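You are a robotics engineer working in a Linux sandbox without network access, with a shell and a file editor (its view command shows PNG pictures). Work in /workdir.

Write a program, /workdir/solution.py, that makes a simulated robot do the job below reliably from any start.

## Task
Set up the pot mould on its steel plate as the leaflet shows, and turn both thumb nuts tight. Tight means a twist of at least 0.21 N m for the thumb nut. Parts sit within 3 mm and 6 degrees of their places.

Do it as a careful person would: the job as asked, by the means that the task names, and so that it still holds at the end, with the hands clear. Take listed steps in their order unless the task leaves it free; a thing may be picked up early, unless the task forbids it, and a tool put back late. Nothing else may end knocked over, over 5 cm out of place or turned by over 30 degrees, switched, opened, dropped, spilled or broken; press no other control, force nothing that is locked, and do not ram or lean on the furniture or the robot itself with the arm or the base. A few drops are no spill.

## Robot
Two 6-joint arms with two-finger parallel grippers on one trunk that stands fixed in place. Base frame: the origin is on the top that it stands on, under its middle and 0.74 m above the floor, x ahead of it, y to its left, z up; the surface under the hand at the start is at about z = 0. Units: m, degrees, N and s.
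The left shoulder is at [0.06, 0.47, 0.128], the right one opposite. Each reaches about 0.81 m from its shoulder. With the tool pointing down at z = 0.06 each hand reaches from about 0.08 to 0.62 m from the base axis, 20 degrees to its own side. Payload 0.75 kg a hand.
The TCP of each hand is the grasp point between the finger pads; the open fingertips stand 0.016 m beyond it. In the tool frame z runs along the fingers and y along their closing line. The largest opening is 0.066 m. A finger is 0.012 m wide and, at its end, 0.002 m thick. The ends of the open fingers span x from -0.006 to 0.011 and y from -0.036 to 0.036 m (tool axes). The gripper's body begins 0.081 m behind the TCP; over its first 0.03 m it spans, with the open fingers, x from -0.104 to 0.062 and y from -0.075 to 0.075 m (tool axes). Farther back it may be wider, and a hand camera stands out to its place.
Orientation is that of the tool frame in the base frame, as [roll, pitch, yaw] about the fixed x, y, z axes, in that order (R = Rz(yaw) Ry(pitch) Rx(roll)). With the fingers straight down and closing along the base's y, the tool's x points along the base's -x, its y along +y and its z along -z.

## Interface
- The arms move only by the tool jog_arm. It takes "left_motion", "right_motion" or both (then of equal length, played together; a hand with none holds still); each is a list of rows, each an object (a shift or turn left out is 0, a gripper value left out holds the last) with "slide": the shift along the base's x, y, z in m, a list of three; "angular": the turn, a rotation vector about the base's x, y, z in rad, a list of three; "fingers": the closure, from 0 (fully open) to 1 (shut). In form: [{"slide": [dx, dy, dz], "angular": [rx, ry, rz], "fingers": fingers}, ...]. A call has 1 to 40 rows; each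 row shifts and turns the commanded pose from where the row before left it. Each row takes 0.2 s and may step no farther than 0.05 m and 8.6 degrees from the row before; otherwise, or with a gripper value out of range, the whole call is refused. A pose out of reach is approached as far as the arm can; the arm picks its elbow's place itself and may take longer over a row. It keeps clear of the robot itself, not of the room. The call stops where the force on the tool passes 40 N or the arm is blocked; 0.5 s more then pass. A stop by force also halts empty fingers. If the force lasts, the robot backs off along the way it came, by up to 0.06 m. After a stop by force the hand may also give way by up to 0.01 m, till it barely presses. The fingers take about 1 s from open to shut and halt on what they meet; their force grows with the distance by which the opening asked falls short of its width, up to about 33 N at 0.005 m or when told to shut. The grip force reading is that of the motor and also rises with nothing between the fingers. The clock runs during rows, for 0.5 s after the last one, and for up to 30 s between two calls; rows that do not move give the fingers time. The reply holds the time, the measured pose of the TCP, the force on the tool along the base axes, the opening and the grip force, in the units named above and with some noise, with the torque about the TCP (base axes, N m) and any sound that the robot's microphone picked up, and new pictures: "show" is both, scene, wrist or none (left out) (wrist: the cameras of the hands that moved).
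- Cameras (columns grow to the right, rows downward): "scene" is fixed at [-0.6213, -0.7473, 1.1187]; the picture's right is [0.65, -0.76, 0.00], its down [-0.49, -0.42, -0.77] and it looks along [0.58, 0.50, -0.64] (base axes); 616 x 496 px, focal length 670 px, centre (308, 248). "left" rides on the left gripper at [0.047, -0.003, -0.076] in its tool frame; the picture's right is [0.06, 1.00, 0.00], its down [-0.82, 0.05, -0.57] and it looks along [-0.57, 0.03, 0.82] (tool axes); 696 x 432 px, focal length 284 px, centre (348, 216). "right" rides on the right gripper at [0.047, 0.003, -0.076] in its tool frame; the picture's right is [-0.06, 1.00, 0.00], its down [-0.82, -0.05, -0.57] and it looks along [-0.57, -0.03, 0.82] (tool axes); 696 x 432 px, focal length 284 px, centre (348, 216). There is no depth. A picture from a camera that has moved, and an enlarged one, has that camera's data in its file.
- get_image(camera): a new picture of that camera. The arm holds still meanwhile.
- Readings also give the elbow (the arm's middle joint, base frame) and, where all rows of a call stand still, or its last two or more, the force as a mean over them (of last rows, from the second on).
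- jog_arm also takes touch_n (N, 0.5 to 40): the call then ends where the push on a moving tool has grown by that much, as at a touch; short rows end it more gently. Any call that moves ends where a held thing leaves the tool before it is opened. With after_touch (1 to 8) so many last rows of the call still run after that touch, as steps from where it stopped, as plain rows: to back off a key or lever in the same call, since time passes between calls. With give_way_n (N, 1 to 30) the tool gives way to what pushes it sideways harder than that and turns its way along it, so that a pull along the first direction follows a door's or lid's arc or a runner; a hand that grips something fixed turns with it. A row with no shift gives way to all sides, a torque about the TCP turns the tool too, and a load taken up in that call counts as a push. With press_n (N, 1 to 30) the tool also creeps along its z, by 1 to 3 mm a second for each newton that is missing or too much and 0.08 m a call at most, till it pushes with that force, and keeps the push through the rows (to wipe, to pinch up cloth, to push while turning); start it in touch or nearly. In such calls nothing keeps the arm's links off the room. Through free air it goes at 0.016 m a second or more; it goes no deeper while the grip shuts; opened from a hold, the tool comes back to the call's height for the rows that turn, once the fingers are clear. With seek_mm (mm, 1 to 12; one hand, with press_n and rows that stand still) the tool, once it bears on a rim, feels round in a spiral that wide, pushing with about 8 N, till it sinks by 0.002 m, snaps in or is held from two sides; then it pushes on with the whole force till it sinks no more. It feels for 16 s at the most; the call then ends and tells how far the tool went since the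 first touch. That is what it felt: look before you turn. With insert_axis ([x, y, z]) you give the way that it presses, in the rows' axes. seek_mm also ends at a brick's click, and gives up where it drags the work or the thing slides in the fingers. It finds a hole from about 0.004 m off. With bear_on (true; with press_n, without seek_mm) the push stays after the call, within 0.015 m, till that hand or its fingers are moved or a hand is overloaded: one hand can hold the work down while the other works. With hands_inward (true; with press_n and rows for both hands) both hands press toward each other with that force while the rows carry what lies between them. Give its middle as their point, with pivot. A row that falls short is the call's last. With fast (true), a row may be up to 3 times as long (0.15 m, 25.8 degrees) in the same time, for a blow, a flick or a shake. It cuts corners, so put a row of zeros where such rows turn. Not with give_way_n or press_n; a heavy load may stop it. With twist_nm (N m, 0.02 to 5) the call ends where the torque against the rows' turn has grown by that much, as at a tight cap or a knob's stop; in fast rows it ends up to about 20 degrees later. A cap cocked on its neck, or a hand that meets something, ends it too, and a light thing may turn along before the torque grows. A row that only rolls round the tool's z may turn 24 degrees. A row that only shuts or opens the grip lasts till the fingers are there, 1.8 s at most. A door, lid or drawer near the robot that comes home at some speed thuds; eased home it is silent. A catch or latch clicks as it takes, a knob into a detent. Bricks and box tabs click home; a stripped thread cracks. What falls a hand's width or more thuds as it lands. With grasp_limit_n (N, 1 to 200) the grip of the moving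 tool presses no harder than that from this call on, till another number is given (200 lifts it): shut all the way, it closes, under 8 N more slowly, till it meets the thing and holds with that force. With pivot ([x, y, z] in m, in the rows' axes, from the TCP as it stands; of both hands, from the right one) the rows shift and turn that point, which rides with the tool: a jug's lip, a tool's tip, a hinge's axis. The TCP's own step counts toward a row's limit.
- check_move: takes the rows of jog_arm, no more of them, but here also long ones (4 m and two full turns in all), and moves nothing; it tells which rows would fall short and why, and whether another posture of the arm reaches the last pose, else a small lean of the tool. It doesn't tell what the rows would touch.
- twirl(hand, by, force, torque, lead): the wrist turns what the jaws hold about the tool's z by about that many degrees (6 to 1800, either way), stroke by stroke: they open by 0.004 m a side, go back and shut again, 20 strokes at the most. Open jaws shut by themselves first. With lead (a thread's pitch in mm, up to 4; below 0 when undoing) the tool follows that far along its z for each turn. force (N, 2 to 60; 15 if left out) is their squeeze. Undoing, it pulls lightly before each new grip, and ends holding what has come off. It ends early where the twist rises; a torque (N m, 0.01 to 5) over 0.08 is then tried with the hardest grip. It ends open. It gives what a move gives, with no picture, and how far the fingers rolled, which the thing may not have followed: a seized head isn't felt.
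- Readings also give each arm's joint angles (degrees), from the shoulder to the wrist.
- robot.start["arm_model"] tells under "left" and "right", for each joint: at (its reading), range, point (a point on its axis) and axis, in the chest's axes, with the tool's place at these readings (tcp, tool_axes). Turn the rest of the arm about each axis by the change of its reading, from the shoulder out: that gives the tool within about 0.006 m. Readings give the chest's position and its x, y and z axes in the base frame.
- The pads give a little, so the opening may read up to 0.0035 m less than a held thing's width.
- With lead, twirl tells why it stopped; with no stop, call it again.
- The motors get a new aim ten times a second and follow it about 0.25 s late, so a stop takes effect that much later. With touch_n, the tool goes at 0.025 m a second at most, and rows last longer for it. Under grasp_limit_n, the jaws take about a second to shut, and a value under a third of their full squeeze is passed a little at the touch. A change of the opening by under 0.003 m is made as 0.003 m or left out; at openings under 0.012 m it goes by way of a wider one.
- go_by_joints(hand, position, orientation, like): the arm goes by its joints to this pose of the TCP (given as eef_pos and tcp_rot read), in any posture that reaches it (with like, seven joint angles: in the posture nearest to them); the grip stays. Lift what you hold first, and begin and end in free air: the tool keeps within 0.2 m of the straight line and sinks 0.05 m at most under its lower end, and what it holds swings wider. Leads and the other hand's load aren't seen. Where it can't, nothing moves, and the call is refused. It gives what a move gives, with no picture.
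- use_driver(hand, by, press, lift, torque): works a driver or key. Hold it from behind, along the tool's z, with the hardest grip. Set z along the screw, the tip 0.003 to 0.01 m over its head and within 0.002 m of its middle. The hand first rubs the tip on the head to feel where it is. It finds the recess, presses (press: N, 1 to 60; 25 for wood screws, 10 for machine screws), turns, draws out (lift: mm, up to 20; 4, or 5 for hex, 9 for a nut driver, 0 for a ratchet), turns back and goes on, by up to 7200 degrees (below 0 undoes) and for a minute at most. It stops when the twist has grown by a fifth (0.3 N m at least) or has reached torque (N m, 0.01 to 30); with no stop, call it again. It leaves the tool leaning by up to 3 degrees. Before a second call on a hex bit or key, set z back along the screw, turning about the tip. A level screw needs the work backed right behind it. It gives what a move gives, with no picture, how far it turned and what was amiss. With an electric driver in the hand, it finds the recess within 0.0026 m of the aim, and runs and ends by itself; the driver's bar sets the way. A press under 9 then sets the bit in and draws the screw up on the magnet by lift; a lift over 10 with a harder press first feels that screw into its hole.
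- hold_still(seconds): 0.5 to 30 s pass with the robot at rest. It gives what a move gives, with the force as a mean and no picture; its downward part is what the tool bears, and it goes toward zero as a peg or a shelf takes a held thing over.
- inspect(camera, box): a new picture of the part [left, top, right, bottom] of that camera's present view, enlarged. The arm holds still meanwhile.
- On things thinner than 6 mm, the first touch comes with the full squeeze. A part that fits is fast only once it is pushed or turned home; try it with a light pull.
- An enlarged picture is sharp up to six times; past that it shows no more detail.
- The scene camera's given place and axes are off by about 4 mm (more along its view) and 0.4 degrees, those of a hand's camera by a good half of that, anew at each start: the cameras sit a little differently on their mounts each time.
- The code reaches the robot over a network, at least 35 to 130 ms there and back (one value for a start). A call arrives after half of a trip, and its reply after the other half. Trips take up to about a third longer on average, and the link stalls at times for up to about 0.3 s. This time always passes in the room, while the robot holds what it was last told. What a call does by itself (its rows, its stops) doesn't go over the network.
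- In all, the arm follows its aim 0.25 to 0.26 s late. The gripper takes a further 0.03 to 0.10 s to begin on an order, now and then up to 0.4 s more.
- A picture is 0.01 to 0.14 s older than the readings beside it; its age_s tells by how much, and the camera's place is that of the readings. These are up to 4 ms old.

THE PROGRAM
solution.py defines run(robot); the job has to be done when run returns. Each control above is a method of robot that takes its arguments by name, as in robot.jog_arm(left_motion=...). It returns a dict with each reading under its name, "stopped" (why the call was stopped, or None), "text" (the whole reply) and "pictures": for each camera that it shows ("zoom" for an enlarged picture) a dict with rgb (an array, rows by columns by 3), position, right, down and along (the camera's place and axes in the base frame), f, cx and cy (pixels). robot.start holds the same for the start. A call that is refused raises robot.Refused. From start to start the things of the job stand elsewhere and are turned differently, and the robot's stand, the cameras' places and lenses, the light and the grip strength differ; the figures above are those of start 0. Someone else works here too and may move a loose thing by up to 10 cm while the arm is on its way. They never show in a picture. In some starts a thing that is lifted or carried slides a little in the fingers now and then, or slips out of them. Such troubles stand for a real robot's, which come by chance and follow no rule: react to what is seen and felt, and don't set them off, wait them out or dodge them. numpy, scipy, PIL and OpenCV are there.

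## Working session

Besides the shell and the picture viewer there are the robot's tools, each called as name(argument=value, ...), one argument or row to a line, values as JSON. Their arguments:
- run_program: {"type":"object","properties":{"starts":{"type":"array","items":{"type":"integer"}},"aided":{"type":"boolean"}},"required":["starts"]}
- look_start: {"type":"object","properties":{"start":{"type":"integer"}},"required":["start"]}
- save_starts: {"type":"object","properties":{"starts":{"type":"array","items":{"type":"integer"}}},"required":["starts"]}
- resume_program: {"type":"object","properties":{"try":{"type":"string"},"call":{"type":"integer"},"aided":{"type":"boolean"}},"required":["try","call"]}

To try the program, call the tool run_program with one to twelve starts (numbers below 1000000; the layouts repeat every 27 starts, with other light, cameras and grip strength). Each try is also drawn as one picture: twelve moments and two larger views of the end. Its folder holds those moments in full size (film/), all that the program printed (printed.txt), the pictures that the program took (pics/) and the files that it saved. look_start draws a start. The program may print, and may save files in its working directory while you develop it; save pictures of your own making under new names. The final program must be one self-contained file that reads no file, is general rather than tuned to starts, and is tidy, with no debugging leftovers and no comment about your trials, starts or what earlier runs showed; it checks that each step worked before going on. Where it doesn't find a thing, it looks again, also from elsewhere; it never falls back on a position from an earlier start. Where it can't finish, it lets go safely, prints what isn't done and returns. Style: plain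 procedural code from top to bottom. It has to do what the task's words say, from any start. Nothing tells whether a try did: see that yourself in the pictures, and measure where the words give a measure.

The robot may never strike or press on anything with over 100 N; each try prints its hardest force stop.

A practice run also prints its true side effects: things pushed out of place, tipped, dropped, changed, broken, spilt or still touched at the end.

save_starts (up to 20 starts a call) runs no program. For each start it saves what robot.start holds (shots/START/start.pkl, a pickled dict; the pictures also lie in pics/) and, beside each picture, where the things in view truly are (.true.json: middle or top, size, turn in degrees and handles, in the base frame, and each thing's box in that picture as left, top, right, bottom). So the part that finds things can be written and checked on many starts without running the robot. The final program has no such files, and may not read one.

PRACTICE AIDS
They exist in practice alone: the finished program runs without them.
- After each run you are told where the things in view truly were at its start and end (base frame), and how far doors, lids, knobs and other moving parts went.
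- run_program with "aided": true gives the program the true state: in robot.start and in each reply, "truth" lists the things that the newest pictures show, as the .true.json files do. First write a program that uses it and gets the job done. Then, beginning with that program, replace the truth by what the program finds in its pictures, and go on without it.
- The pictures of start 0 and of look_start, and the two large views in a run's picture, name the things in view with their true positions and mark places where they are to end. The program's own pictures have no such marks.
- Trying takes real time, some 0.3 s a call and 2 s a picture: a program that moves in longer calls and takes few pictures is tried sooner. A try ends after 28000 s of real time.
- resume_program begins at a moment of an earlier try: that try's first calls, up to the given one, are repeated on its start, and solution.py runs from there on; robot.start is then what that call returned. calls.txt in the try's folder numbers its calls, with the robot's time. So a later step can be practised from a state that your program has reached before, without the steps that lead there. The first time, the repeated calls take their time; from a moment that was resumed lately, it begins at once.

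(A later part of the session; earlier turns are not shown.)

```bash
cd /workdir; ls; cat build.sh; wc -l src/*.py; grep -n '\] \* ' src/*.py | head -40
```

```text
__pycache__
between.sh
build.sh
caldims.py
cols.pkl
cols2.pkl
cols3.pkl
dims.pkl
dv.py
ed.py
ev.sh
hands.pkl
lg.sh
mont.py
o1.txt
o2.txt
old.py
pics
poses.pkl
runs
shots
sol_035.py
solution.py
src
src_bak1
src_bak2
src_bak3
src_bak4
src_bak5
src_bak6
src_bak7
start0
sum.sh
t1.py
t10.py
t11.py
t12.py
t13.py
t14.py
t15.py
t16.py
t17.py
t18.py
t19.py
t2.py
t20.py
t21.py
t22.py
t23.py
t24.py
t25.py
t26.py
t27.py
t28.py
t29.py
t3.py
t30.py
t31.py
t32.py
t33.py
t34.py
t35.py
t36.py
t37.py
t38.py
t39.py
t4.py
t40.py
t41.py
t42.py
t43.py
t44.py
t45.py
t46.py
t47.py
t48.py
t5.py
t6.py
t7.py
t8.py
t9.py
v
#!/bin/bash
# build.sh dev|final|eN [runs/NNN_startS call]
cd /workdir/src
ALL="head.py geom.py fit.py shapes.py kin.py arm.py room.py plan.py see.py find.py survey.py job.py"
case $1 in
 dev) cat $ALL dev.py > ../solution.py;;
 final) python3 - $ALL > ../solution.py <<'P'
import sys
print("\n\n\n".join("".join(l for l in open(f) if not l.rstrip().endswith("#DEV")).strip("\n") for f in sys.argv[1:]))
P
 ;;
 *) cat $ALL dev.py $1.py > ../solution.py;;
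esac
[ -n "$2" ] && echo "RESUME=('$2',$3)" >> ../solution.py
python3 -m py_compile ../solution.py
    19 src/aid.py
   200 src/arm.py
    55 src/dev.py
    34 src/dev0.py
    19 src/e1.py
    27 src/e10.py
    20 src/e11.py
    21 src/e12.py
    31 src/e13.py
    26 src/e14.py
     2 src/e15.py
    15 src/e16.py
    17 src/e17.py
     7 src/e18.py
     6 src/e19.py
    17 src/e2.py
     4 src/e20.py
    31 src/e3.py
    22 src/e4.py
    32 src/e5.py
     6 src/e6.py
    33 src/e7.py
    21 src/e8.py
     9 src/e9.py
   273 src/find.py
   199 src/fit.py
   141 src/geom.py
    11 src/head.py
   560 src/job.py
    36 src/kin.py
   192 src/plan.py
   169 src/room.py
   262 src/see.py
    93 src/shapes.py
   163 src/survey.py
  2773 total
src/find.py:159:        sigma = scale * np.r_[0.3 * shape["radius"] * np.array([1, 1, 0.5 * fallen]), 0.25 * fallen, 0.25 * fallen, 0.3]
src/find.py:174:    middle = shape["middle"] * (0, 0, 1)
src/find.py:207:        poses = [last] * (last is not None) + poses[:1] + likely_poses(views, maps, thing, True, *area)
src/find.py:218:        sizes = [colour_scores([view], [match], shape, guess[None])[1][0] * view["f"] / np.linalg.norm(gap(world(view["camera"]), guess)[:3])
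src/find.py:223:            share, count = fit_thing(near, thing, max(6, 60 * shape["radius"] * (1 + roughly)), spread(4, 1))
src/fit.py:36:    return view["centre"] + view["f"] * p[..., :2] / np.maximum(p[..., 2:], 1e-3), p[..., 2]
src/fit.py:51:        near = np.flatnonzero(~covered & (np.linalg.norm(t[:, None] * rays - to_middle, axis=1) < shape["radius"]))
src/fit.py:101:    line = pixels[:, None] + steps[:, None] * normals[:, None]
src/fit.py:102:    side = normals[:, None, ::-1] * (1, -1)
src/fit.py:128:                    scale = view["f"] * MM / np.median(project(view, carry(world(target), points))[1])
src/fit.py:188:    support = edge_field(view, blur)[layer, u[..., 1], u[..., 0]] * in_frame(view, pixels)
src/fit.py:198:    poses[:, :3, 3] = R @ (T[:3, 3] - pivot) + pivot + d[:, :3] * MM
src/geom.py:17:    return pose(R=turn(np.eye(3)["xyz".index(axis)] * np.radians(degrees)))
src/geom.py:104:    return points[outer], normals[which][outer] * areas[-1] / count
src/job.py:192:        dip(arm, pose(-place[:3, 1] * 0.002) @ aimed_pose(arm))
src/job.py:346:                running += [-arm["twist"]] * (not near)
src/job.py:448:    lowest = corners_of(*arm["fingers"].values(), *[arm["held"]] * bool(arm["held"]))[:, 2].min()
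src/plan.py:58:    way = np.array([0, 0, 1]) - tool[2, 1] * tool[:3, 1]
src/plan.py:105:    for spare, room, least_back, extra in [(0.016, 0.005, 0, 0), (0.008, 0.002, 0, 1)] + [shallow] * part["fell"]:
src/room.py:124:        from_start += [via] * leaves
src/room.py:125:        to_goal += [via] * arrives
src/see.py:160:        if best is None or (share > best[0] + 0.04 and share * count > 0.8 * best[0] * best[1]):
src/see.py:190:    turns = pose_grid(pose(), carry(read, (0, 0, -WRIST_TO_TCP)), [0], [0], [0], *[ranged(2.1, 0.35)] * 3)
src/survey.py:107:        for part["T"] in guesses_for(part, wide, maps, part["T"], 0.05) + [part["last"]] * (part["last"] is not None):
```

```bash
cd /workdir; cat src/plan.py
```

```text
# ---------------------------------------------------------------- choosing grips and viewpoints

PAD = np.array([2, 0, 6]) * MM
SIGHT_LEAN = 10
TILTS = (0, -10, 10, -20, 20, -28, 28, -36, 36, -45, 45)
SIDE_TILTS = [side + tilt for side in (90, -90) for tilt in (0, -15, 15, -30, 30)]
NUT_FLATS = np.arange(22.5, 360, 45)
# The turns that stand a part on end, or in which the round kinds lie.
ON_END = {"nut": [spin("x", 90) @ spin("z", side) for side in NUT_FLATS], "pin": [spin("y", 85)]}


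def grips_on(width, release, places, headings=(0, 180), roll=0, cost=0.0, tilts=TILTS):
    """Tool poses in a part's frame with the pads' middle at these places, coming from its top rolled about its x.

    width lies between the pads, and the further opening release frees the part."""
    return [{"T": pose(np.array(place) * MM) @ spin("x", roll) @ spin("z", heading) @ spin("y", tilt) @ spin("x", 180)
             @ pose(-PAD), "width": width * MM, "free": min((width + release) * MM, FULL_OPENING),
             "cost": cost + abs(spin("z", heading)[:3, 0] @ place) / 22 + (((tilt + 45) % 90 - 45) / 25) ** 2}
            for place in places for heading in headings for tilt in tilts]


def along(xs, y, z):
    return [(sign * x, y, z) for x in xs for sign in ((1, -1) if x else (1,))]


def grips_all_round(width, height, depth, inset, xs):
    """The grips on the bottom and the sides of a block that has fallen over."""
    return (grips_on(width, 10, along(xs, 0, depth), roll=180)
            + grips_on(height, 10, along(xs, inset, height / 2), roll=-90)
            + grips_on(height, 10, along(xs, -inset, height / 2), roll=90))


GRIPS = {
    "core": grips_on(56, 10, along((0, 20, 38), 0, 33)) + grips_all_round(56, 46, 13, 12, (0, 25)),
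    "long wall": grips_on(12, 7, along((0, 15, 30, 50, 68), 0, 50)) + grips_all_round(12, 62, 12, 4, (0, 25, 50)),
    "end wall": grips_on(10, 6, along((0, 12, 30), 0, 54)) + grips_all_round(10, 62, 10, 5, (0, 22)),
    "collar": (grips_on(7.9, 5, [place for y in (0, -15, 15, -32, 32) for place in along([82.65], y, 12)], (90, 270))
               + grips_on(31.9, 8, [(0, -68.65, 12), (0, 68.65, 12)], cost=1)
               + grips_on(24, 8, [(0, -73, 10), (0, 73, 10)], (90, 270), cost=3)),
    "bar": grips_on(26, 10, along((0, 15, 45, 70), 0, 12)) + grips_all_round(26, 14, 2, 10, (0, 20, 45)),
    "pin": grips_on(17.8, 10, [(0, 0, 57)], range(0, 360, 30)) + grips_on(17.8, 10, [(0, 0, 50)], tilts=SIDE_TILTS),
    "nut": (grips_on(29.6, 9, [(0, 0, 17)], NUT_FLATS) + grips_on(29.6, 9, [(0, 0, 8)], NUT_FLATS, 180)
            + grips_on(29.6, 9, [(0, 0, 12)], NUT_FLATS, tilts=SIDE_TILTS)),
}

# These kinds are let go this far over their seats, to slide down by themselves: a hand would tip the long walls.
FALL = {"end wall": 0.042, "collar": 0.0255}


def strain(q):
    """A cost that grows as the joints near the ends of their ranges."""
    slack = np.degrees(np.minimum(q - LOWEST_JOINTS, HIGHEST_JOINTS - q))
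    return (np.maximum(1 - slack / 18, 0) ** 2).sum() + (q[3] / 1.5) ** 2 + 0.2 * (q[5] / np.pi) ** 2


def off_part(tool, distance):
    """The tool's pose moved upward along the faces of its fingers."""
    way = np.array([0, 0, 1]) - tool[2, 1] * tool[:3, 1]
    return pose(tool[:3, 3] + distance * way / np.linalg.norm(way), tool[:3, :3])


def way_up(side, part, place, grip, opening, room, rise, upward=off_part):
    """The joints from the grip on a part at this place up into the open, or None if that way isn't clear."""
    gripper, bodies = gripper_balls(opening), standing(part)
    loaded = np.r_[gripper, gripper_balls(FULL_OPENING), load_balls(part["shape"], inv(grip))]
    path = []
    for height in np.arange(0, 0.19, 0.012):
        q = reachable(side, upward(place @ grip, height))
        if q is None or room_at(side, q, gripper, bodies) < min(room + 0.05 * height, TRAVEL_ROOM):
            return None
        path.append(q)
        if (height >= rise and room_at(side, q, loaded, bodies) >= TRAVEL_ROOM
                and room_between(moved_balls(tool_pose(side, q), gripper), [node(place, part["shape"])]) >= TRAVEL_ROOM):
            return path
    return None


def standoff(tool, grip):
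    """How far the tool has to stay back from this pose to keep its fingertips off the table."""
    tips = [(x, y, 0.016) for x in (-0.004, 0.01) for y in (-grip["free"] / 2, grip["free"] / 2)]
    return max(0.002 - carry(tool, tips)[:, 2].min(), 0) / -tool[2, 2]


def failed_grips(part, place):
    """The hands and grips that have failed on the part at about this place."""
    return [grip for grip, T in part["failures"] if np.linalg.norm(gap(T, place) * (1, 1, 1, 0.05, 0.05, 0.05)) < 0.015]


def best_move(part, start, ends, most_cost=20, seated=False):
    """The easiest way for one hand to take the part from the start to one of the ends, or None."""
    options, failed, fall = [], failed_grips(part, start), seated * FALL.get(part["kind"], 0.0)
    for side, (number, grip) in itertools.product(ARMS, enumerate(GRIPS[part["kind"]])):
        tool = start @ grip["T"]
        usable = tool[2, 2] < -0.55 and grip["cost"] < most_cost and (side, number) not in failed
        first = reachable(side, lifted(tool, 0.05)) if usable else None
        for end in ends if first is not None else ():
            there = end @ grip["T"]
            last = reachable(side, lifted(there, 0.05)) if there[2, 2] < -0.6 and abs(there[2, 1]) < 0.1 else None
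            if last is not None and (back := np.ceil(max(standoff(tool, grip), standoff(there, grip)) / MM)) < 8:
                total = grip["cost"] + strain(first) + strain(last) + 0.1 * abs(first[5] - last[5]) + (back / 6) ** 2
                options.append((total + 3 * abs(tool[2, 1]), side, number, back, end))
    options.sort(key=lambda option: option[0])
    best = {"cost": most_cost}
    shallow = (0.008, 0.001, 5, 12 if part["kind"] == "collar" else 3)
    for spare, room, least_back, extra in [(0.016, 0.005, 0, 0), (0.008, 0.002, 0, 1)] + [shallow] * part["fell"]:
        ways = part["ways"].setdefault((start.tobytes(), spare), {})
        for cost, side, number, back, end in options[:400]:
            if cost + extra >= best["cost"]:
                break
            grip, back = GRIPS[part["kind"]][number], max(back, least_back)
            T, opening = grip["T"] @ pose((0, 0, -back * MM)), min(grip["width"] + spare, FULL_OPENING)
            if (side, number, back) not in ways:
                clear = room_between(moved_balls(T, HAND_BALLS), [node(pose(), part["shape"])]) > 0.004
                up = clear and way_up(side, part, start, T, opening, room, 0.06)
                lift = up and way_up(side, part, start, T, grip["width"], room, 0.06, lifted)
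                ways[side, number, back] = lift and {"up": up, "lift": 0.012 * (len(lift) - 1)}
            down = ways[side, number, back] and way_up(side, part, lifted(end, fall), T, grip["free"], 0.0008, 0.048)
            if down:
                best = dict(grip, T=T, cost=cost + extra, side=side, number=number, end=end, opening=opening,
                            down=down, seated=seated, fall=fall, **ways[side, number, back])
    return best if "side" in best else None


def free_spots(part, rests):
    """Groups of places on the table with room for the part in these turns and for the fingers, the handiest first."""
    bodies = standing(part)
    rests = on_table(np.array([pose(-rest[:3, :3] @ part["shape"]["middle"], rest[:3, :3]) for rest in rests]), part["shape"])
    around, all_alike = load_balls(part["shape"], rests[0]), part["kind"] in ON_END and lean_of(rests[0]) < 1
    places = [np.array([x, y]) for x in np.arange(0.09, min(0.55, CELL["back limit"] - 0.1), 0.03)
              for y in np.arange(-0.33, 0.34, 0.03)]
    for x, y in sorted(places, key=lambda p: max(np.linalg.norm(p - shoulder[:2]) for shoulder in SHOULDER.values())):
        for yaw in (0,) if all_alike else (0, 45, 90, 135):
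            if room_between(moved_balls(flat(x, y, yaw), around), bodies) > 0.02:
                yield [flat(x, y, yaw + more) @ rest for more in range(0, 360, 45 if all_alike else 180) for rest in rests]


def by_way_of(part, rests, ends, seated=False, best=None):
    """The move to a free spot, in one of these turns, that makes the way to the ends easiest, unless best is easier."""
    for count, spots in enumerate(itertools.islice(free_spots(part, rests), 400)):
        limit = (best["cost"] if best else 24) - 2.5
        if limit < 1 or (best and count * len(spots) > 120):
            break
        first = best_move(part, world(part), spots, limit)
        onward = first and (best_move(part, first["end"], ends, limit - first["cost"], seated) if ends else {"cost": 0})
        if onward:
            best = dict(first, cost=first["cost"] + onward["cost"] + 2.5)
    return best


def plan_move(part, seats):
    """The next move of a part: to one of the seats, or to a spot from which that is easier. Without seats, to any spot.

    A part that lies on its side or its top is first stood on end, and if need be first moved into the open."""
    part["ways"] = {}
    best = by_way_of(part, [pose()], seats, True, best_move(part, world(part), seats, seated=True))
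    on_end = ON_END.get(part["kind"], [spin("y", 90), spin("y", -90)])
    lying = max((spin("x", angle) for angle in (90, 180, 270)), key=lambda rest: rest[2] @ world(part)[2])
    for rests, onward in ((on_end, [pose()]), ([lying], on_end)):
        if not best and lean_of(world(part)) > 45:
            ends = [spot for spots in itertools.islice(free_spots(part, onward), 0, 24, 3) for spot in spots]
            best = by_way_of(part, rests, ends)
    return best


def outward(arm, point):
    """The heading from the arm's shoulder to the point."""
    return np.degrees(np.arctan2(*(point - SHOULDER[arm["side"]])[1::-1]))


def viewpoint(arm, points, distance, dip, heading, bodies, roll=0):
    """Joints at which the camera sees the points past its fingers, about from this distance, dip and heading."""
    side, some, mount = arm["side"], carried_balls(arm), arm["camera"]["T"]
    middle, options = (points.min(0) + points.max(0)) / 2, []
    for swing, drop, stretch, twist in itertools.product((0, -18, 18, -40, 40, -75, 75), (0, -12, 12, -27, 27, 42),
                                                         (1, 0.8, 1.25), (0, -35, 35, -80, 80)):
        sight = pose(middle) @ spin("z", heading + swing) @ spin("y", 90 + dip + drop) @ pose((0, 0, -distance * stretch))
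        tool = sight @ spin("z", roll + twist) @ spin("y", SIGHT_LEAN) @ pose(-mount[:3, 3])
        q = reachable(side, tool)
        behind_mast = tool[0, 3] < 0.05 and abs(tool[1, 3] - SHOULDER[side][1]) > 0.38
        if q is not None and not behind_mast:
            cost = (swing / 30) ** 2 + (drop / 25) ** 2 + ((stretch - 1) / 0.3) ** 2 + (twist / 70) ** 2 + strain(q)
            options.append((cost, q, tool))
    tall = [body for body in bodies if corners_of(body)[:, 2].max() > 0.125]
    best = (np.inf, None)
    for cost, q, tool in sorted(options, key=lambda option: option[0])[:300]:
        if cost < best[0] and room_at(side, q, some, bodies, 0.015) >= TRAVEL_ROOM:
            lens = dict(CELL["lenses"][side], camera=node(tool @ mount))
            fingers = [node(tool @ finger["T"], finger["shape"]) for finger in arm["fingers"].values()]
            seen = in_frame(lens, project(lens, points)[0], 8) & ~hidden((tool @ mount)[:3, 3], points, tall + fingers)
            if seen.any() and cost + 5 * (1 - seen.mean()) < best[0]:
                best = cost + 5 * (1 - seen.mean()), q
    return best[1]
```

```bash
cd /workdir; cat src/job.py
```

```text
# ---------------------------------------------------------------- moving one part

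TIPS = np.array([(-8, 0, 16), (12, 0, 16)]) * MM
# The height over the plate's foot at which each kind first meets the mould on its way down.
ENTRY = {"core": 0.022, "long wall": 0.016, "end wall": 0.072, "collar": 0.072, "bar": 0.102, "pin": 0.086, "nut": 0.102}
# How nearly (mm) each kind has to be lined up for that, along and across itself.
AIM = {"core": (1, 1), "long wall": (0.7, 0.6), "end wall": (1, 0.4), "collar": (0.8, 0.8), "bar": (0.6, 0.6),
       "pin": (0.6, 0.6), "nut": (0.6, 0.6)}


def hang(thing, parent):
    thing["T"], thing["parent"] = (pose() if parent is None else inv(world(parent))) @ world(thing), parent


def foot_of(part):
    """The corners of the part's foot, in the frame that it hangs on."""
    x, y = 0.85 * part["shape"]["corners"][:, :2].max(0)
    return carry(part["T"], [(-x, -y, 0), (-x, y, 0), (x, -y, 0), (x, y, 0)])


def post_watcher(arm, part, end, rise, postures):
    """Bring the other hand to where it sees the part's end from the side and is clear of these postures of the arm."""
    watcher = other_arm(arm)
    low, high = part["shape"]["corners"].min(0), part["shape"]["corners"].max(0)
    points = carry(end, [(x, 0, z) for x in (low[0], 0, high[0]) for z in (rise - 0.02, rise, rise + 0.7 * high[2])])
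    heading = outward(watcher, end[:3, 3])
    if high[0] > 0.03:
        askew = (heading - yaw_of(end)) % 180 - 90
        heading -= askew - np.clip(askew, -45, 45)
    planned = [body for q in postures for body in arm_bodies(arm, q)]
    for _ in range(2):
        q = viewpoint(watcher, points, 0.27, 35, heading, standing() + planned + arm_bodies(arm))
        if q is not None and travel(watcher, q):
            return
        make_way(arm, arm_bodies(watcher))
    make_way(watcher, planned)


def take(arm, part, plan):
    """Grip the part and lift it. Tells whether the hand has it."""
    grip, planned_at = plan["T"], world(part)
    reach(arm, plan["up"][-1], FULL_OPENING)
    if not look_at_part(arm, part):
        part["failures"].append(((arm["side"], plan["number"]), planned_at))
        part["T"] = planned_at
        forget(part)
    if not all_in_place(arm):
        return False
    change = gap(planned_at, world(part))
    if np.linalg.norm(change[:3]) > 0.006 or np.linalg.norm(change[3:]) > 0.1:
        return False
    goal = world(part) @ grip
    depth = min(corners_of(part)[:, 2].max() - carry(goal, TIPS)[:, 2].min(), 0.012 * len(plan["up"]) - 0.03)
    set_fingers(arm, plan["opening"])
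    there = (slide(arm, off_part(goal, depth + 0.016), learn=1.0) and settle(arm, off_part(goal, depth + 0.006), TIPS, gauge(goal, 1.2, 0.7))
             and dip(arm, goal))
    log("  at grip", there, fmt(gap(goal, arm["hand"]["T"])))  #DEV
    if there:
        set_fingers(arm, 0)
    log("  gripped", arm["opening"], fmt(gap(goal, arm["hand"]["T"])))  #DEV
    if not there or abs(arm["opening"] - plan["width"] + 0.001) > 0.004:
        part["failures"].append(((arm["side"], plan["number"]), planned_at))
        set_fingers(arm, plan["opening"])
        slide(arm, off_part(goal, 0.012 * (len(plan["up"]) - 1)))
        return False
    part["origin"] = world(part)
    hang(part, arm["hand"])
    part["T"] = nudged(inv(grip), gap(inv(grip), part["T"]) * (1, 0, 1, 0, 1, 0))
    arm["held"] = part
    slide(arm, lifted(goal, 0.015), 0.004)
    slide(arm, lifted(goal, plan["lift"]), learn=1.0)
    log("  lifted", arm["opening"], fmt(gap(lifted(goal, plan["lift"]), arm["hand"]["T"])))  #DEV
    return True


def lower(arm, goal):
    """Go down to the goal, and a little beyond it, till something holds the hand up."""
    start = aimed_pose(arm)
    way = gap(start, goal)
    z, lag = start[2, 3], arm["hand"]["T"][2, 3] - start[2, 3]
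    while (left := arm["hand"]["T"][2, 3] - goal[2, 3]) > -0.0015:
        z -= 0.0045
        aim = nudged(start, way * min((start[2, 3] - z) / np.clip(-way[2], 1e-4, 0.015), 1))
        aim[2, 3] = z
        went = dip(arm, aim)
        behind = arm["hand"]["T"][2, 3] - z
        log("   lower", f"{(z - goal[2, 3]) * 1e3:.1f} lag {lag * 1e3:.1f}", fmt(gap(aim, arm["hand"]["T"])), CELL["reply"][arm["side"] + "_wrist_force"])  #DEV
        if not went or behind - lag > (0.004 if left < 0.004 else 0.006):
            break
        lag += np.clip(behind - lag, -0.001, 0.0005)


def let_go(arm, part, opening, rise):
    hang(part, None)
    arm["held"] = None
    start = aimed_pose(arm)
    set_fingers(arm, opening)
    slide(arm, off_part(start, 0.03), 0.004)
    slide(arm, off_part(start, rise), learn=1.0)


def look_in_hand(arm, part):
    """Measure the held part, which may have slid or swung between the pads. Tells whether it was seen."""
    by_faces = "wall" in part["kind"] and abs(part["T"][1, 1]) > 0.9
    doubt, before = spread((1, 0.05, 1), (0.003, 1, 0.1)) if by_faces else spread(2, 2), part["T"]
    droops = ranged(4 * (part["kind"] == "collar"), 2)
    for step in (1, 2.5):
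        slid = pose_grid(before, PAD, ranged(8, 1) * step, [0], ranged(10, 1) * step, droops * step, ranged(14, 1) * step, [0])
        if look_at_work(arm, part, (before[None], doubt), (slid, doubt)):
            return True
        part["T"] = before
    return False


def place_for(part, plan):
    """Where the part is to go, by what was last seen of the mould."""
    places = seats_for(part["kind"]) if plan["seated"] else [plan["end"]]
    return min(places, key=lambda place: np.linalg.norm(gap(place, plan["end"])))


def goal_over(arm, part, plan, height):
    """The hand's pose that holds the part this high over its place. If that is far from the plan, its way is checked anew."""
    place, grip = place_for(part, plan), inv(part["T"])
    change = gap(plan["end"] @ plan["T"], place @ grip)
    if np.linalg.norm(change[:3]) > 0.008 or np.linalg.norm(change[3:]) > 0.09:
        way = way_up(arm["side"], part, lifted(place, plan["fall"]), grip, arm["opening"], -0.002, 0.048)
        log("  changed", fmt(change), bool(way))  #DEV
        watcher = arm_bodies(other_arm(arm))
        if not way or any(room_at(arm["side"], q, gripper_balls(arm["opening"]), watcher, 0.01) < -0.002 for q in way):
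            raise Failed(f"the {part['kind']} has slid too far in the fingers")
    return lifted(place, height) @ grip


def line_up(arm, part, plan, height):
    """Hold the part this high over its place, by sight."""
    allowed = gauge(plan["end"], *(AIM[part["kind"]] if plan["seated"] else (1, 1) if lean_of(plan["end"]) > 1 else (2.5, 2.5)))
    goal = goal_over(arm, part, plan, height)
    slide(arm, lifted(goal, 0.01), learn=1.0)
    for attempt in range(4):
        if not any(settle(arm, goal, foot_of(part), allowed) for _ in range(2)):
            raise Failed(f"something holds the {arm['side']} arm up")
        if not look_in_hand(arm, part) and plan["seated"]:
            raise Failed(f"the {part['kind']} can't be made out in the fingers")
        goal = goal_over(arm, part, plan, height)
        miss = sideways_miss(arm, goal, foot_of(part), allowed)
        log("  line up", fmt(gap(pose(), inv(place_for(part, plan)) @ lifted(world(part), -height))), f"miss {miss:.2f}")  #DEV
        if miss < 1.2 + 0.3 * attempt:
            break


def enter(arm, part, mouth):
    """Dip the part, lined up, into its seat, whose mouth is at this height. Tells whether its whole foot went in."""
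    depth = world(part)[2, 3] - mouth + 0.0048
    for step in (depth, 0.004):
        if not dip(arm, lifted(aimed_pose(arm), -step)):
            break
        look_in_hand(arm, part)
        depths = mouth - carry(arm["hand"]["T"], foot_of(part))[:, 2]
        log("  dip", part["kind"], (depths * 1e3).round(1), fmt(gap(pose(), inv(place_for(part, {"seated": True, "end": world(part)})) @ world(part))))  #DEV
        if depths.min() > 0.003:
            return True
        if np.ptp(depths) > 0.003:
            break
    return False


def sits_at(part, place):
    """Whether the part has gone all the way down to this place."""
    off = inv(place) @ world(part)
    aside = np.linalg.norm((carry(off, part["shape"]["middle"]) - part["shape"]["middle"])[:2])
    if part["kind"] == "nut":
        return aside < 0.003 and off[2, 3] < 0.004 and lean_of(off) < 9
    corners = part["shape"]["corners"]
    in_line = part["kind"] == "pin" or abs(yaw_of(off)) < 4
    return aside < 0.0035 and abs(carry(off, corners) - corners)[:, 2].max() < 0.0026 and lean_of(off) < 4 and in_line


def levelled(part, place):
    """The part's pose with the height and lean of this place."""
    middle = part["shape"]["middle"]
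    T = pose(carry(part["T"], middle), turn((0, 0, gap(place, part["T"])[5])) @ place[:3, :3]) @ pose(-middle)
    return lifted(T, place[2, 3] - T[2, 3])


def push_to_rim(arm, wall, place):
    """Move the long wall outward along the floor of the recess, so that the end walls find room."""
    for _ in range(4):
        inward = carry(inv(place) @ arm["hand"]["T"], foot_of(wall))[:, 1].mean()
        log("  inward", round(inward * 1e3, 1))  #DEV
        if inward < 0:
            break
        dip(arm, pose(-place[:3, 1] * 0.002) @ aimed_pose(arm))
        look_in_hand(arm, wall)
    ease_off(arm)


def bring_down(arm, part, plan):
    """Lower the part to its place, or in one go to the height from which it slides there."""
    if plan["fall"]:
        if world(part)[2, 3] > plan["end"][2, 3] + plan["fall"] + 0.01:
            dip(arm, lifted(place_for(part, plan), plan["fall"] - 0.002) @ inv(part["T"]))
            log("  held at", fmt(gap(pose(), inv(place_for(part, plan)) @ world(part))))  #DEV
        return
    for _ in range(3):
        lower(arm, place_for(part, plan) @ inv(part["T"]))
        ease_off(arm)
        look_in_hand(arm, part)
        log("  held at", fmt(gap(pose(), inv(place_for(part, plan)) @ world(part))))  #DEV
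        if world(part)[2, 3] < plan["end"][2, 3] + 0.004:
            break
    if plan["seated"] and part["kind"] == "long wall":
        push_to_rim(arm, part, place_for(part, plan))


def put(arm, part, plan):
    """Carry the part to the plan's end and set it there."""
    kind, posted = part["kind"], other_arm(arm)["aim"]
    rise = ENTRY[kind] - plan["end"][2, 3] if plan["seated"] else 0.0
    reach(arm, plan["down"][-1])
    if other_arm(arm)["aim"] is not posted:
        post_watcher(arm, part, plan["end"], rise, [plan["down"][0]])
    look_in_hand(arm, part)
    for _ in range(10):
        line_up(arm, part, plan, rise + 0.004)
        if not plan["seated"] or enter(arm, part, ENTRY[kind]):
            break
        slide(arm, lifted(aimed_pose(arm), 0.02), 0.004)
        look_in_hand(arm, part)
    else:
        raise Failed(f"the {kind} doesn't go into its seat")
    bring_down(arm, part, plan)
    end = place_for(part, plan)
    let_go(arm, part, plan["free"], 0.012 * (len(plan["down"]) - 1))
    heights, near = np.arange(0, max(world(part)[2, 3] - end[2, 3], 0) / MM + 3), end[:3, 3]
    part["T"] = end if plan["seated"] else levelled(part, end)
    level = pose_grid(part["T"], near, ranged(2, 0.5), ranged(2, 0.5), [0], [0], [0], ranged(3, 1))
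    askew = pose_grid(part["T"], near, ranged(2, 1), ranged(2, 1), heights, [0], [0], ranged(3, 1.5))
    seen = look_at_work(arm, part, (level, UPRIGHT_SPREAD if lean_of(end) < 1 else spread(2, 2)), (askew, spread(2, 2)))
    log("  RESULT", kind, seen, sits_at(part, end), fmt(gap(pose(), inv(end) @ part["T"])), spy(part, True))  #DEV
    part["fell"] = not seen or lean_of(part["T"]) > 4
    if not seen:
        forget(part)
    elif not plan["seated"]:
        part["T"] = levelled(part, end)


# ---------------------------------------------------------------- turning a nut

NUT_SEAT, NUT_RISE, THREAD_PITCH = 0.086, 0.04, 0.00125
NUT_TWIST = 0.33


def hand_on_nut(nut, heading, tilt, height):
    middle = np.r_[world(nut)[:2, 3], height + (16 + 0.02 * abs(tilt)) * MM]
    return pose(middle) @ spin("z", heading) @ spin("y", tilt) @ spin("x", 180) @ pose((0, 0, -PAD[2]))


def plan_strokes(nut):
    """The hand, its tilt and the range of its headings for turning the nut."""
    bodies, gripper, options = standing(nut), gripper_balls(FULL_OPENING), []
    for side, tilt in itertools.product(ARMS, TILTS):
        sweep = []
        for heading in range(0, 720, 5):
            low, high = (reachable(side, hand_on_nut(nut, heading, tilt, NUT_SEAT + rise)) for rise in (0, NUT_RISE))
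            usable = low is not None and high is not None and room_at(side, low, gripper, bodies) > 0.002
            if sweep and (not usable or abs(low - sweep[-1][1]).max() > 0.5):
                span = sweep[-1][0] - sweep[0][0]
                if span >= 50:
                    cost = (tilt / 25) ** 2 + 2 / (span // 45) + np.mean([strain(q) for _, q in sweep])
                    options.append((cost, side, tilt, sweep[0][0], sweep[-1][0]))
                sweep = []
            if usable:
                sweep.append((heading, low))
    if not options:
        raise Failed("no hand can turn the nut")
    return min(options)[1:]


def look_at_nut(arm, nut):
    guesses = pose_grid(nut["T"], nut["T"][:3, 3], [0], [0], ranged(6, 1), [0], [0], ranged(21, 3))
    if not look_at_work(arm, nut, (guesses, spread((0.05, 0.05, 2), (0.003, 0.003, 4)))):
        nut["doubted"] = nut["fell"] = True
        raise Failed("a nut isn't on its stud")


def swing(arm, nut, tilt, start, stop, rise=0.0, **stops):
    """Lead the hand round the nut's axis from one heading to another, on the nut or this far over it."""
    height, shares = world(nut)[2, 3], np.linspace(0, 1, int(abs(stop - start) / 10) + 2)[1:]
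    sink = THREAD_PITCH * max(start - stop, 0) / 360
    poses = [hand_on_nut(nut, start + (stop - start) * k, tilt, max(height - sink * k, NUT_SEAT) + rise) for k in shares]
    return move(arm, [joints_to(arm, T) for T in poses], 0.03 if rise else 0.012, 0.0, turning=bool(tilt or rise), **stops)


def grip_nut(arm, nut, heading, tilt):
    """Come down on the nut and grip it by two flats. Tells whether the fingers have it so."""
    goal = hand_on_nut(nut, heading, tilt, world(nut)[2, 3])
    slide(arm, lifted(goal, 0.024), learn=1.0)
    if not settle(arm, lifted(goal, 0.014), TIPS, gauge(goal, 0.8, 1)) or not dip(arm, goal):
        return False
    if not tilt:
        arm["way"] = np.zeros(6)
        move(arm, [joints_to(arm, goal)], learn=0.0, turning=False)
    set_fingers(arm, 0)
    log("   nut gripped", arm["opening"], fmt(gap(goal, arm["hand"]["T"])))  #DEV
    return abs(arm["opening"] - GRIPS["nut"][0]["width"] + 0.0008) < 0.0012


def twist_home(arm, nut, tilt, heading, last, running):
    """Turn the nut in small steps while the wrist's twist grows. Gives the heading and whether it got tight."""
    width, twists = arm["opening"], [0]
    while heading - 2 >= last and len(twists) < 25:
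        swing(arm, nut, tilt, heading, heading - 2)
        heading -= 2
        twists.append(-arm["twist"] - running)
        log("   twist", round(heading), round(twists[-1], 2), arm["opening"], fmt(gap(hand_on_nut(nut, heading, tilt, world(nut)[2, 3]), arm["hand"]["T"])))  #DEV
        if min(twists[-2:]) > NUT_TWIST or (arm["opening"] > width + 0.0004 and max(twists) > 0.8 * NUT_TWIST):
            return heading, True
    return heading, False


def tighten(nut):
    """Turn the nut down its stud, stroke by stroke, till the wrist feels it tight."""
    side, tilt, last, first = plan_strokes(nut)
    log("PLAN tighten", side, tilt, last, first)  #DEV
    arm, running, near, tight, heading = ARMS[side], [0.1], False, False, first
    above = reachable(side, hand_on_nut(nut, first, tilt, NUT_SEAT + NUT_RISE))
    sweep = [reachable(side, hand_on_nut(nut, heading, tilt, NUT_SEAT)) for heading in range(last, first + 1, 5)]
    post_watcher(arm, nut, world(nut), 0, [above] + sweep[::5] + sweep[-1:])
    reach(arm, above, FULL_OPENING)
    for _ in range(12 + 3000 // (first - last - 25)):
        look_at_nut(arm, nut)
        height, start = world(nut)[2, 3], first - (first - yaw_of(world(nut)) - 22.5) % 45
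        log("  nut at", round(height * 1e3, 1), round(yaw_of(world(nut))), spy(nut))  #DEV
        if tight and height < NUT_SEAT + 0.0012:
            nut["tight"] = True
            log("  RESULT tighten", fmt(gap(pose(), nut["T"])), spy(nut, True))  #DEV
            return
        swing(arm, nut, tilt, heading, start, NUT_SEAT + NUT_RISE - height)
        heading, tight = start, False
        if grip_nut(arm, nut, start, tilt):
            if near:
                heading, tight = twist_home(arm, nut, tilt, start, last, np.median(running))
                near = heading - 2 < last and -arm["twist"] > np.median(running) + 0.1
            else:
                near = not swing(arm, nut, tilt, start, last, twist_nm=0.15)
                running += [-arm["twist"]] * (not near)
                heading = last + (yaw_of(arm["hand"]["T"]) - last + 10) % 360 - 10
                log("   stroke", round(start), round(heading), near, round(-arm["twist"], 2), arm["opening"], fmt(gap(hand_on_nut(nut, heading, tilt, height), arm["hand"]["T"])))  #DEV
        set_fingers(arm, FULL_OPENING)
        height = max(height - THREAD_PITCH * (start - heading) / 360, NUT_SEAT)
        nut["T"] = inv(CELL["plate"]["T"]) @ flat(*world(nut)[:2, 3], heading - 22.5, height)
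        slide(arm, hand_on_nut(nut, heading, tilt, NUT_SEAT + NUT_RISE), 0.006)
    raise Failed("a nut doesn't come tight")


# ---------------------------------------------------------------- the job

ORDER = ("core", "long wall", "end wall", "collar", "bar", "pin", "nut")
SEATS = {"core": [flat(0, 0, yaw, 0.01) for yaw in (0, 180)],
         "long wall": [spin("z", yaw) @ flat(0, -0.0462, 0, 0.01) for yaw in (0, 180)],
         "collar": [flat(0, 0, yaw, 0.0395) for yaw in (0, 180)],
         "bar": [flat(0, 0, yaw, 0.072) for yaw in (0, 180)],
         "pin": [flat(x, 0, yaw, 0.0435) for x in (-0.026, 0.026) for yaw in range(0, 360, 30)],
         "nut": [flat(x, 0, yaw, 0.094) for x in (-0.108, 0.108) for yaw in range(0, 360, 45)]}


def seated(kind):
    return [thing for thing in THINGS if thing["kind"] == kind and thing["parent"] is CELL["plate"]]


def groove_seats():
    """The end walls' places between the grooves of the long walls, as these stand."""
    grooves = np.array([sorted(carry(wall["T"], [(-0.066, 0.004, 0.04), (0.066, 0.004, 0.04)]).tolist())
                        for wall in seated("long wall")])
    return [flat(*(a + b)[:2] / 2, np.degrees(np.arctan2(*(b - a)[1::-1])) + yaw, 0.01)
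            for a, b in zip(*grooves) for yaw in (0, 180)]


def seats_for(kind):
    """The free seats for this kind, in the base frame."""
    seats = groove_seats() if kind == "end wall" else SEATS[kind]
    return [CELL["plate"]["T"] @ seat for seat in seats
            if all(np.linalg.norm(gap(seat, thing["T"])[:2]) > 0.02 for thing in seated(kind))]


def take_seat(part):
    """Count the part to the mould if it sits in one of the free seats. Tells whether it does."""
    seats = [seat for seat in seats_for(part["kind"]) if sits_at(part, seat)]
    if seats:
        seat = min(seats, key=lambda place: np.linalg.norm(gap(place, part["T"])))
        part.update(T=seat if part["kind"] == "end wall" else levelled(part, seat), fell=False)
        hang(part, CELL["plate"])
    return bool(seats)


def lies_on_plate(part):
    return (abs(carry(inv(CELL["plate"]["T"]) @ world(part), part["shape"]["points"])[:, :2]) < (0.13, 0.08)).all(1).any()


def move_one(parts, seats):
    """Make the next move that brings one of these parts to one of the seats or, without seats, to a free spot."""
    kind = parts[0]["kind"]
    plans = [(plan_move(part, seats), part) for part in parts]
    plans = [(plan, part) for plan, part in plans if plan]
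    if not plans:
        for part in parts:
            part.update(doubted=True, failures=[], fell=part["fell"] or lies_on_plate(part))
        raise Failed(f"no hand can bring the {kind} to its seat")
    plan, part = min(plans, key=lambda pair: pair[0]["cost"])
    arm, origin = ARMS[plan["side"]], world(part)
    log("PLAN", kind, plan["side"], "seated" if plan["seated"] else "transfer", f"tilt {180 - lean_of(plan['T']):.0f} cost {plan['cost']:.1f} grip {(carry(plan['T'], PAD) * 1e3).round()}", world(part)[:3, 3].round(3), plan["end"][:3, 3].round(3), plan["end"][2, :3].round(1))  #DEV
    rise = ENTRY[kind] - plan["end"][2, 3] if plan["seated"] else 0
    post_watcher(arm, part, plan["end"], rise, [plan[way][k] for way in ("up", "down") for k in (0, -1)])
    try:
        if take(arm, part, plan):
            put(arm, part, plan)
    except Failed:
        part["failures"].append(((plan["side"], plan["number"]), origin))
        raise


def next_step():
    """Do the next thing that the job needs. Tells whether there was one."""
    if not all(known(thing) for thing in THINGS):
        survey()
        return True
    loose = [thing for kind in ORDER for thing in THINGS if thing["kind"] == kind and thing["parent"] is None]
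    due = [part for part in loose if part["kind"] == loose[0]["kind"]]
    if any(take_seat(part) for part in due):
        return True
    strays = sorted(filter(lies_on_plate, loose), key=lambda part: -middle_of(part)[2])
    slack = [nut for nut in seated("nut") if not nut["tight"]]
    if strays:
        move_one(strays[:1], seats_for(due[0]["kind"]) if len(strays) == 1 and strays[0]["kind"] == due[0]["kind"] else [])
    elif slack:
        tighten(slack[0])
    elif due:
        move_one(due, seats_for(due[0]["kind"]))
    return bool(slack or loose)


# ---------------------------------------------------------------- setbacks

def back_out(arm):
    """Take the hand straight up, with what it holds, over all the parts."""
    if not arm["held"]:
        set_fingers(arm, min(max(arm["opening"], 0.012) + 0.008, FULL_OPENING))
    lowest = corners_of(*arm["fingers"].values(), *[arm["held"]] * bool(arm["held"]))[:, 2].min()
    for rise in np.arange(OVER_PARTS - lowest, 0, -0.02):
        goal = (lifted if arm["held"] else off_part)(aimed_pose(arm), rise)
        if reachable(arm["side"], goal) is not None:
            slide(arm, goal, 0.005)
            break


def set_down(arm):
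    """Put what the hand holds back where it was, or on a free spot, and if need be turned as it hangs."""
    part = arm["held"]
    look_in_hand(arm, part)
    origin, grip, free = part["origin"], inv(part["T"]), min(arm["opening"] + 0.01, FULL_OPENING)
    spots = [origin] if room_between(load_balls(part["shape"], origin), standing()) > 0.005 else []
    for rest in (origin, world(part)):
        spots += [spot for group in itertools.islice(free_spots(part, [rest]), 100) for spot in group]
    for spot in spots:
        down = way_up(arm["side"], part, spot, grip, free, 0.0005, 0.048)
        if down:
            log("PLAN set down", part["kind"], spot[:3, 3].round(3), spot[2, :3].round(2))  #DEV
            post_watcher(arm, part, spot, 0, [down[0], down[-1]])
            put(arm, part, {"T": grip, "end": spot, "down": down, "free": free, "seated": False, "fall": 0.0})
            return
    raise Failed(f"there is no room for the {part['kind']}")


def recover():
    """Free the hands, and forget the places that are in doubt. What stood on a doubted part has to be found anew as well."""
    for arm in ARMS.values():
        back_out(arm)
    for arm in ARMS.values():
        if arm["held"]:
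            set_down(arm)
    for kind, later in zip(ORDER, range(1, len(ORDER))):
        if any(part["doubted"] for part in seated(kind)):
            for part in (part for other in ORDER[later:] for part in seated(other)):
                part["doubted"] = part["fell"] = True
    for thing in reversed(THINGS):
        if thing["doubted"]:
            forget(thing)


def assemble():
    """Work through the job. After a setback, go on from what is then seen."""
    setbacks, upset = 0, False
    for _ in range(120):
        checkpoint()  #DEV
        try:
            if upset:
                recover()
                upset = False
            elif not next_step():
                return
        except (Failed, CELL["robot"].Refused, np.linalg.LinAlgError) as trouble:
            log("SETBACK", trouble)  #DEV
            setbacks, upset = setbacks + 1, True
            if setbacks > 12:
                raise
    raise Failed("the parts don't stay in their seats")


def withdraw(arm):
    """Lower what the hand still holds till it bears on something, let it go, and raise the arm."""
    part = arm["held"]
    if part:
        lower(arm, lifted(arm["hand"]["T"], -corners_of(part)[:, 2].min()))
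        let_go(arm, part, min(arm["opening"] + 0.01, FULL_OPENING), 0.04)
    back_out(arm)
    make_way(arm, arm_bodies(other_arm(arm)))


# ---------------------------------------------------------------- from the start to the end

def begin(robot):
    start = robot.start
    THINGS[:] = [dict(node(None, SHAPES[kind]), kind=kind, last=None, fell=False, doubted=False, tight=False, failures=[])
                 for kind in KINDS]
    CELL.update({"robot": robot, "fixtures": node(pose(), FIXTURES), "plate": THINGS[0], "sightings": [],
                 "floor": OVER_ALL, "back limit": 0.9, "side limit": SIDE_WALL - 0.02})
    ARMS.update({side: new_arm(side, start) for side in SHOULDER})
    cameras = {"scene": node(camera_pose(start["pictures"]["scene"])), **{side: ARMS[side]["camera"] for side in ARMS}}
    CELL["lenses"] = {name: make_view(start["pictures"][name], cameras[name]) for name in cameras}


def get_bearings():
    """Find the plate and the leaflet, and learn both arms' errors."""
    plate, leaflet = THINGS[:2]
    views = first_look()
    for arm in ARMS.values():
        make_way(other_arm(arm), arm_bodies(arm))
        views += calibrate(arm)
    log("calibrated", CELL["misfit"], CELL["plate"]["T"][:3, 3].round(4), yaw_of(CELL["plate"]["T"]), [np.degrees(a["errors"][:6]).round(1) for a in ARMS.values()])  #DEV
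    fit_thing(views, leaflet, 24, spread(4, 1))
    CELL["back limit"], CELL["plate axis"] = corners_of(leaflet)[:, 0].max(), plate["T"][:3, 0]


def run(robot):
    begin(robot)
    troubles = (Failed, robot.Refused, np.linalg.LinAlgError)
    try:
        get_bearings()
        assemble()
    except troubles as trouble:
        print("Stopped:", trouble)
        log("FAILED", trouble)  #DEV
    for arm in ARMS.values():
        try:
            withdraw(arm)
        except troubles as trouble:
            print(f"The {arm['side']} arm stays where it is:", trouble)
    undone = [f"seat the {part['kind']}" for part in THINGS if part["kind"] in ORDER and part["parent"] is not CELL["plate"]]
    undone += ["tighten the nut" for part in THINGS if part["kind"] == "nut" and not part["tight"]]
    print("Not done: " + ", ".join(undone) if undone else "The mould is set up and both nuts are tight.")
```

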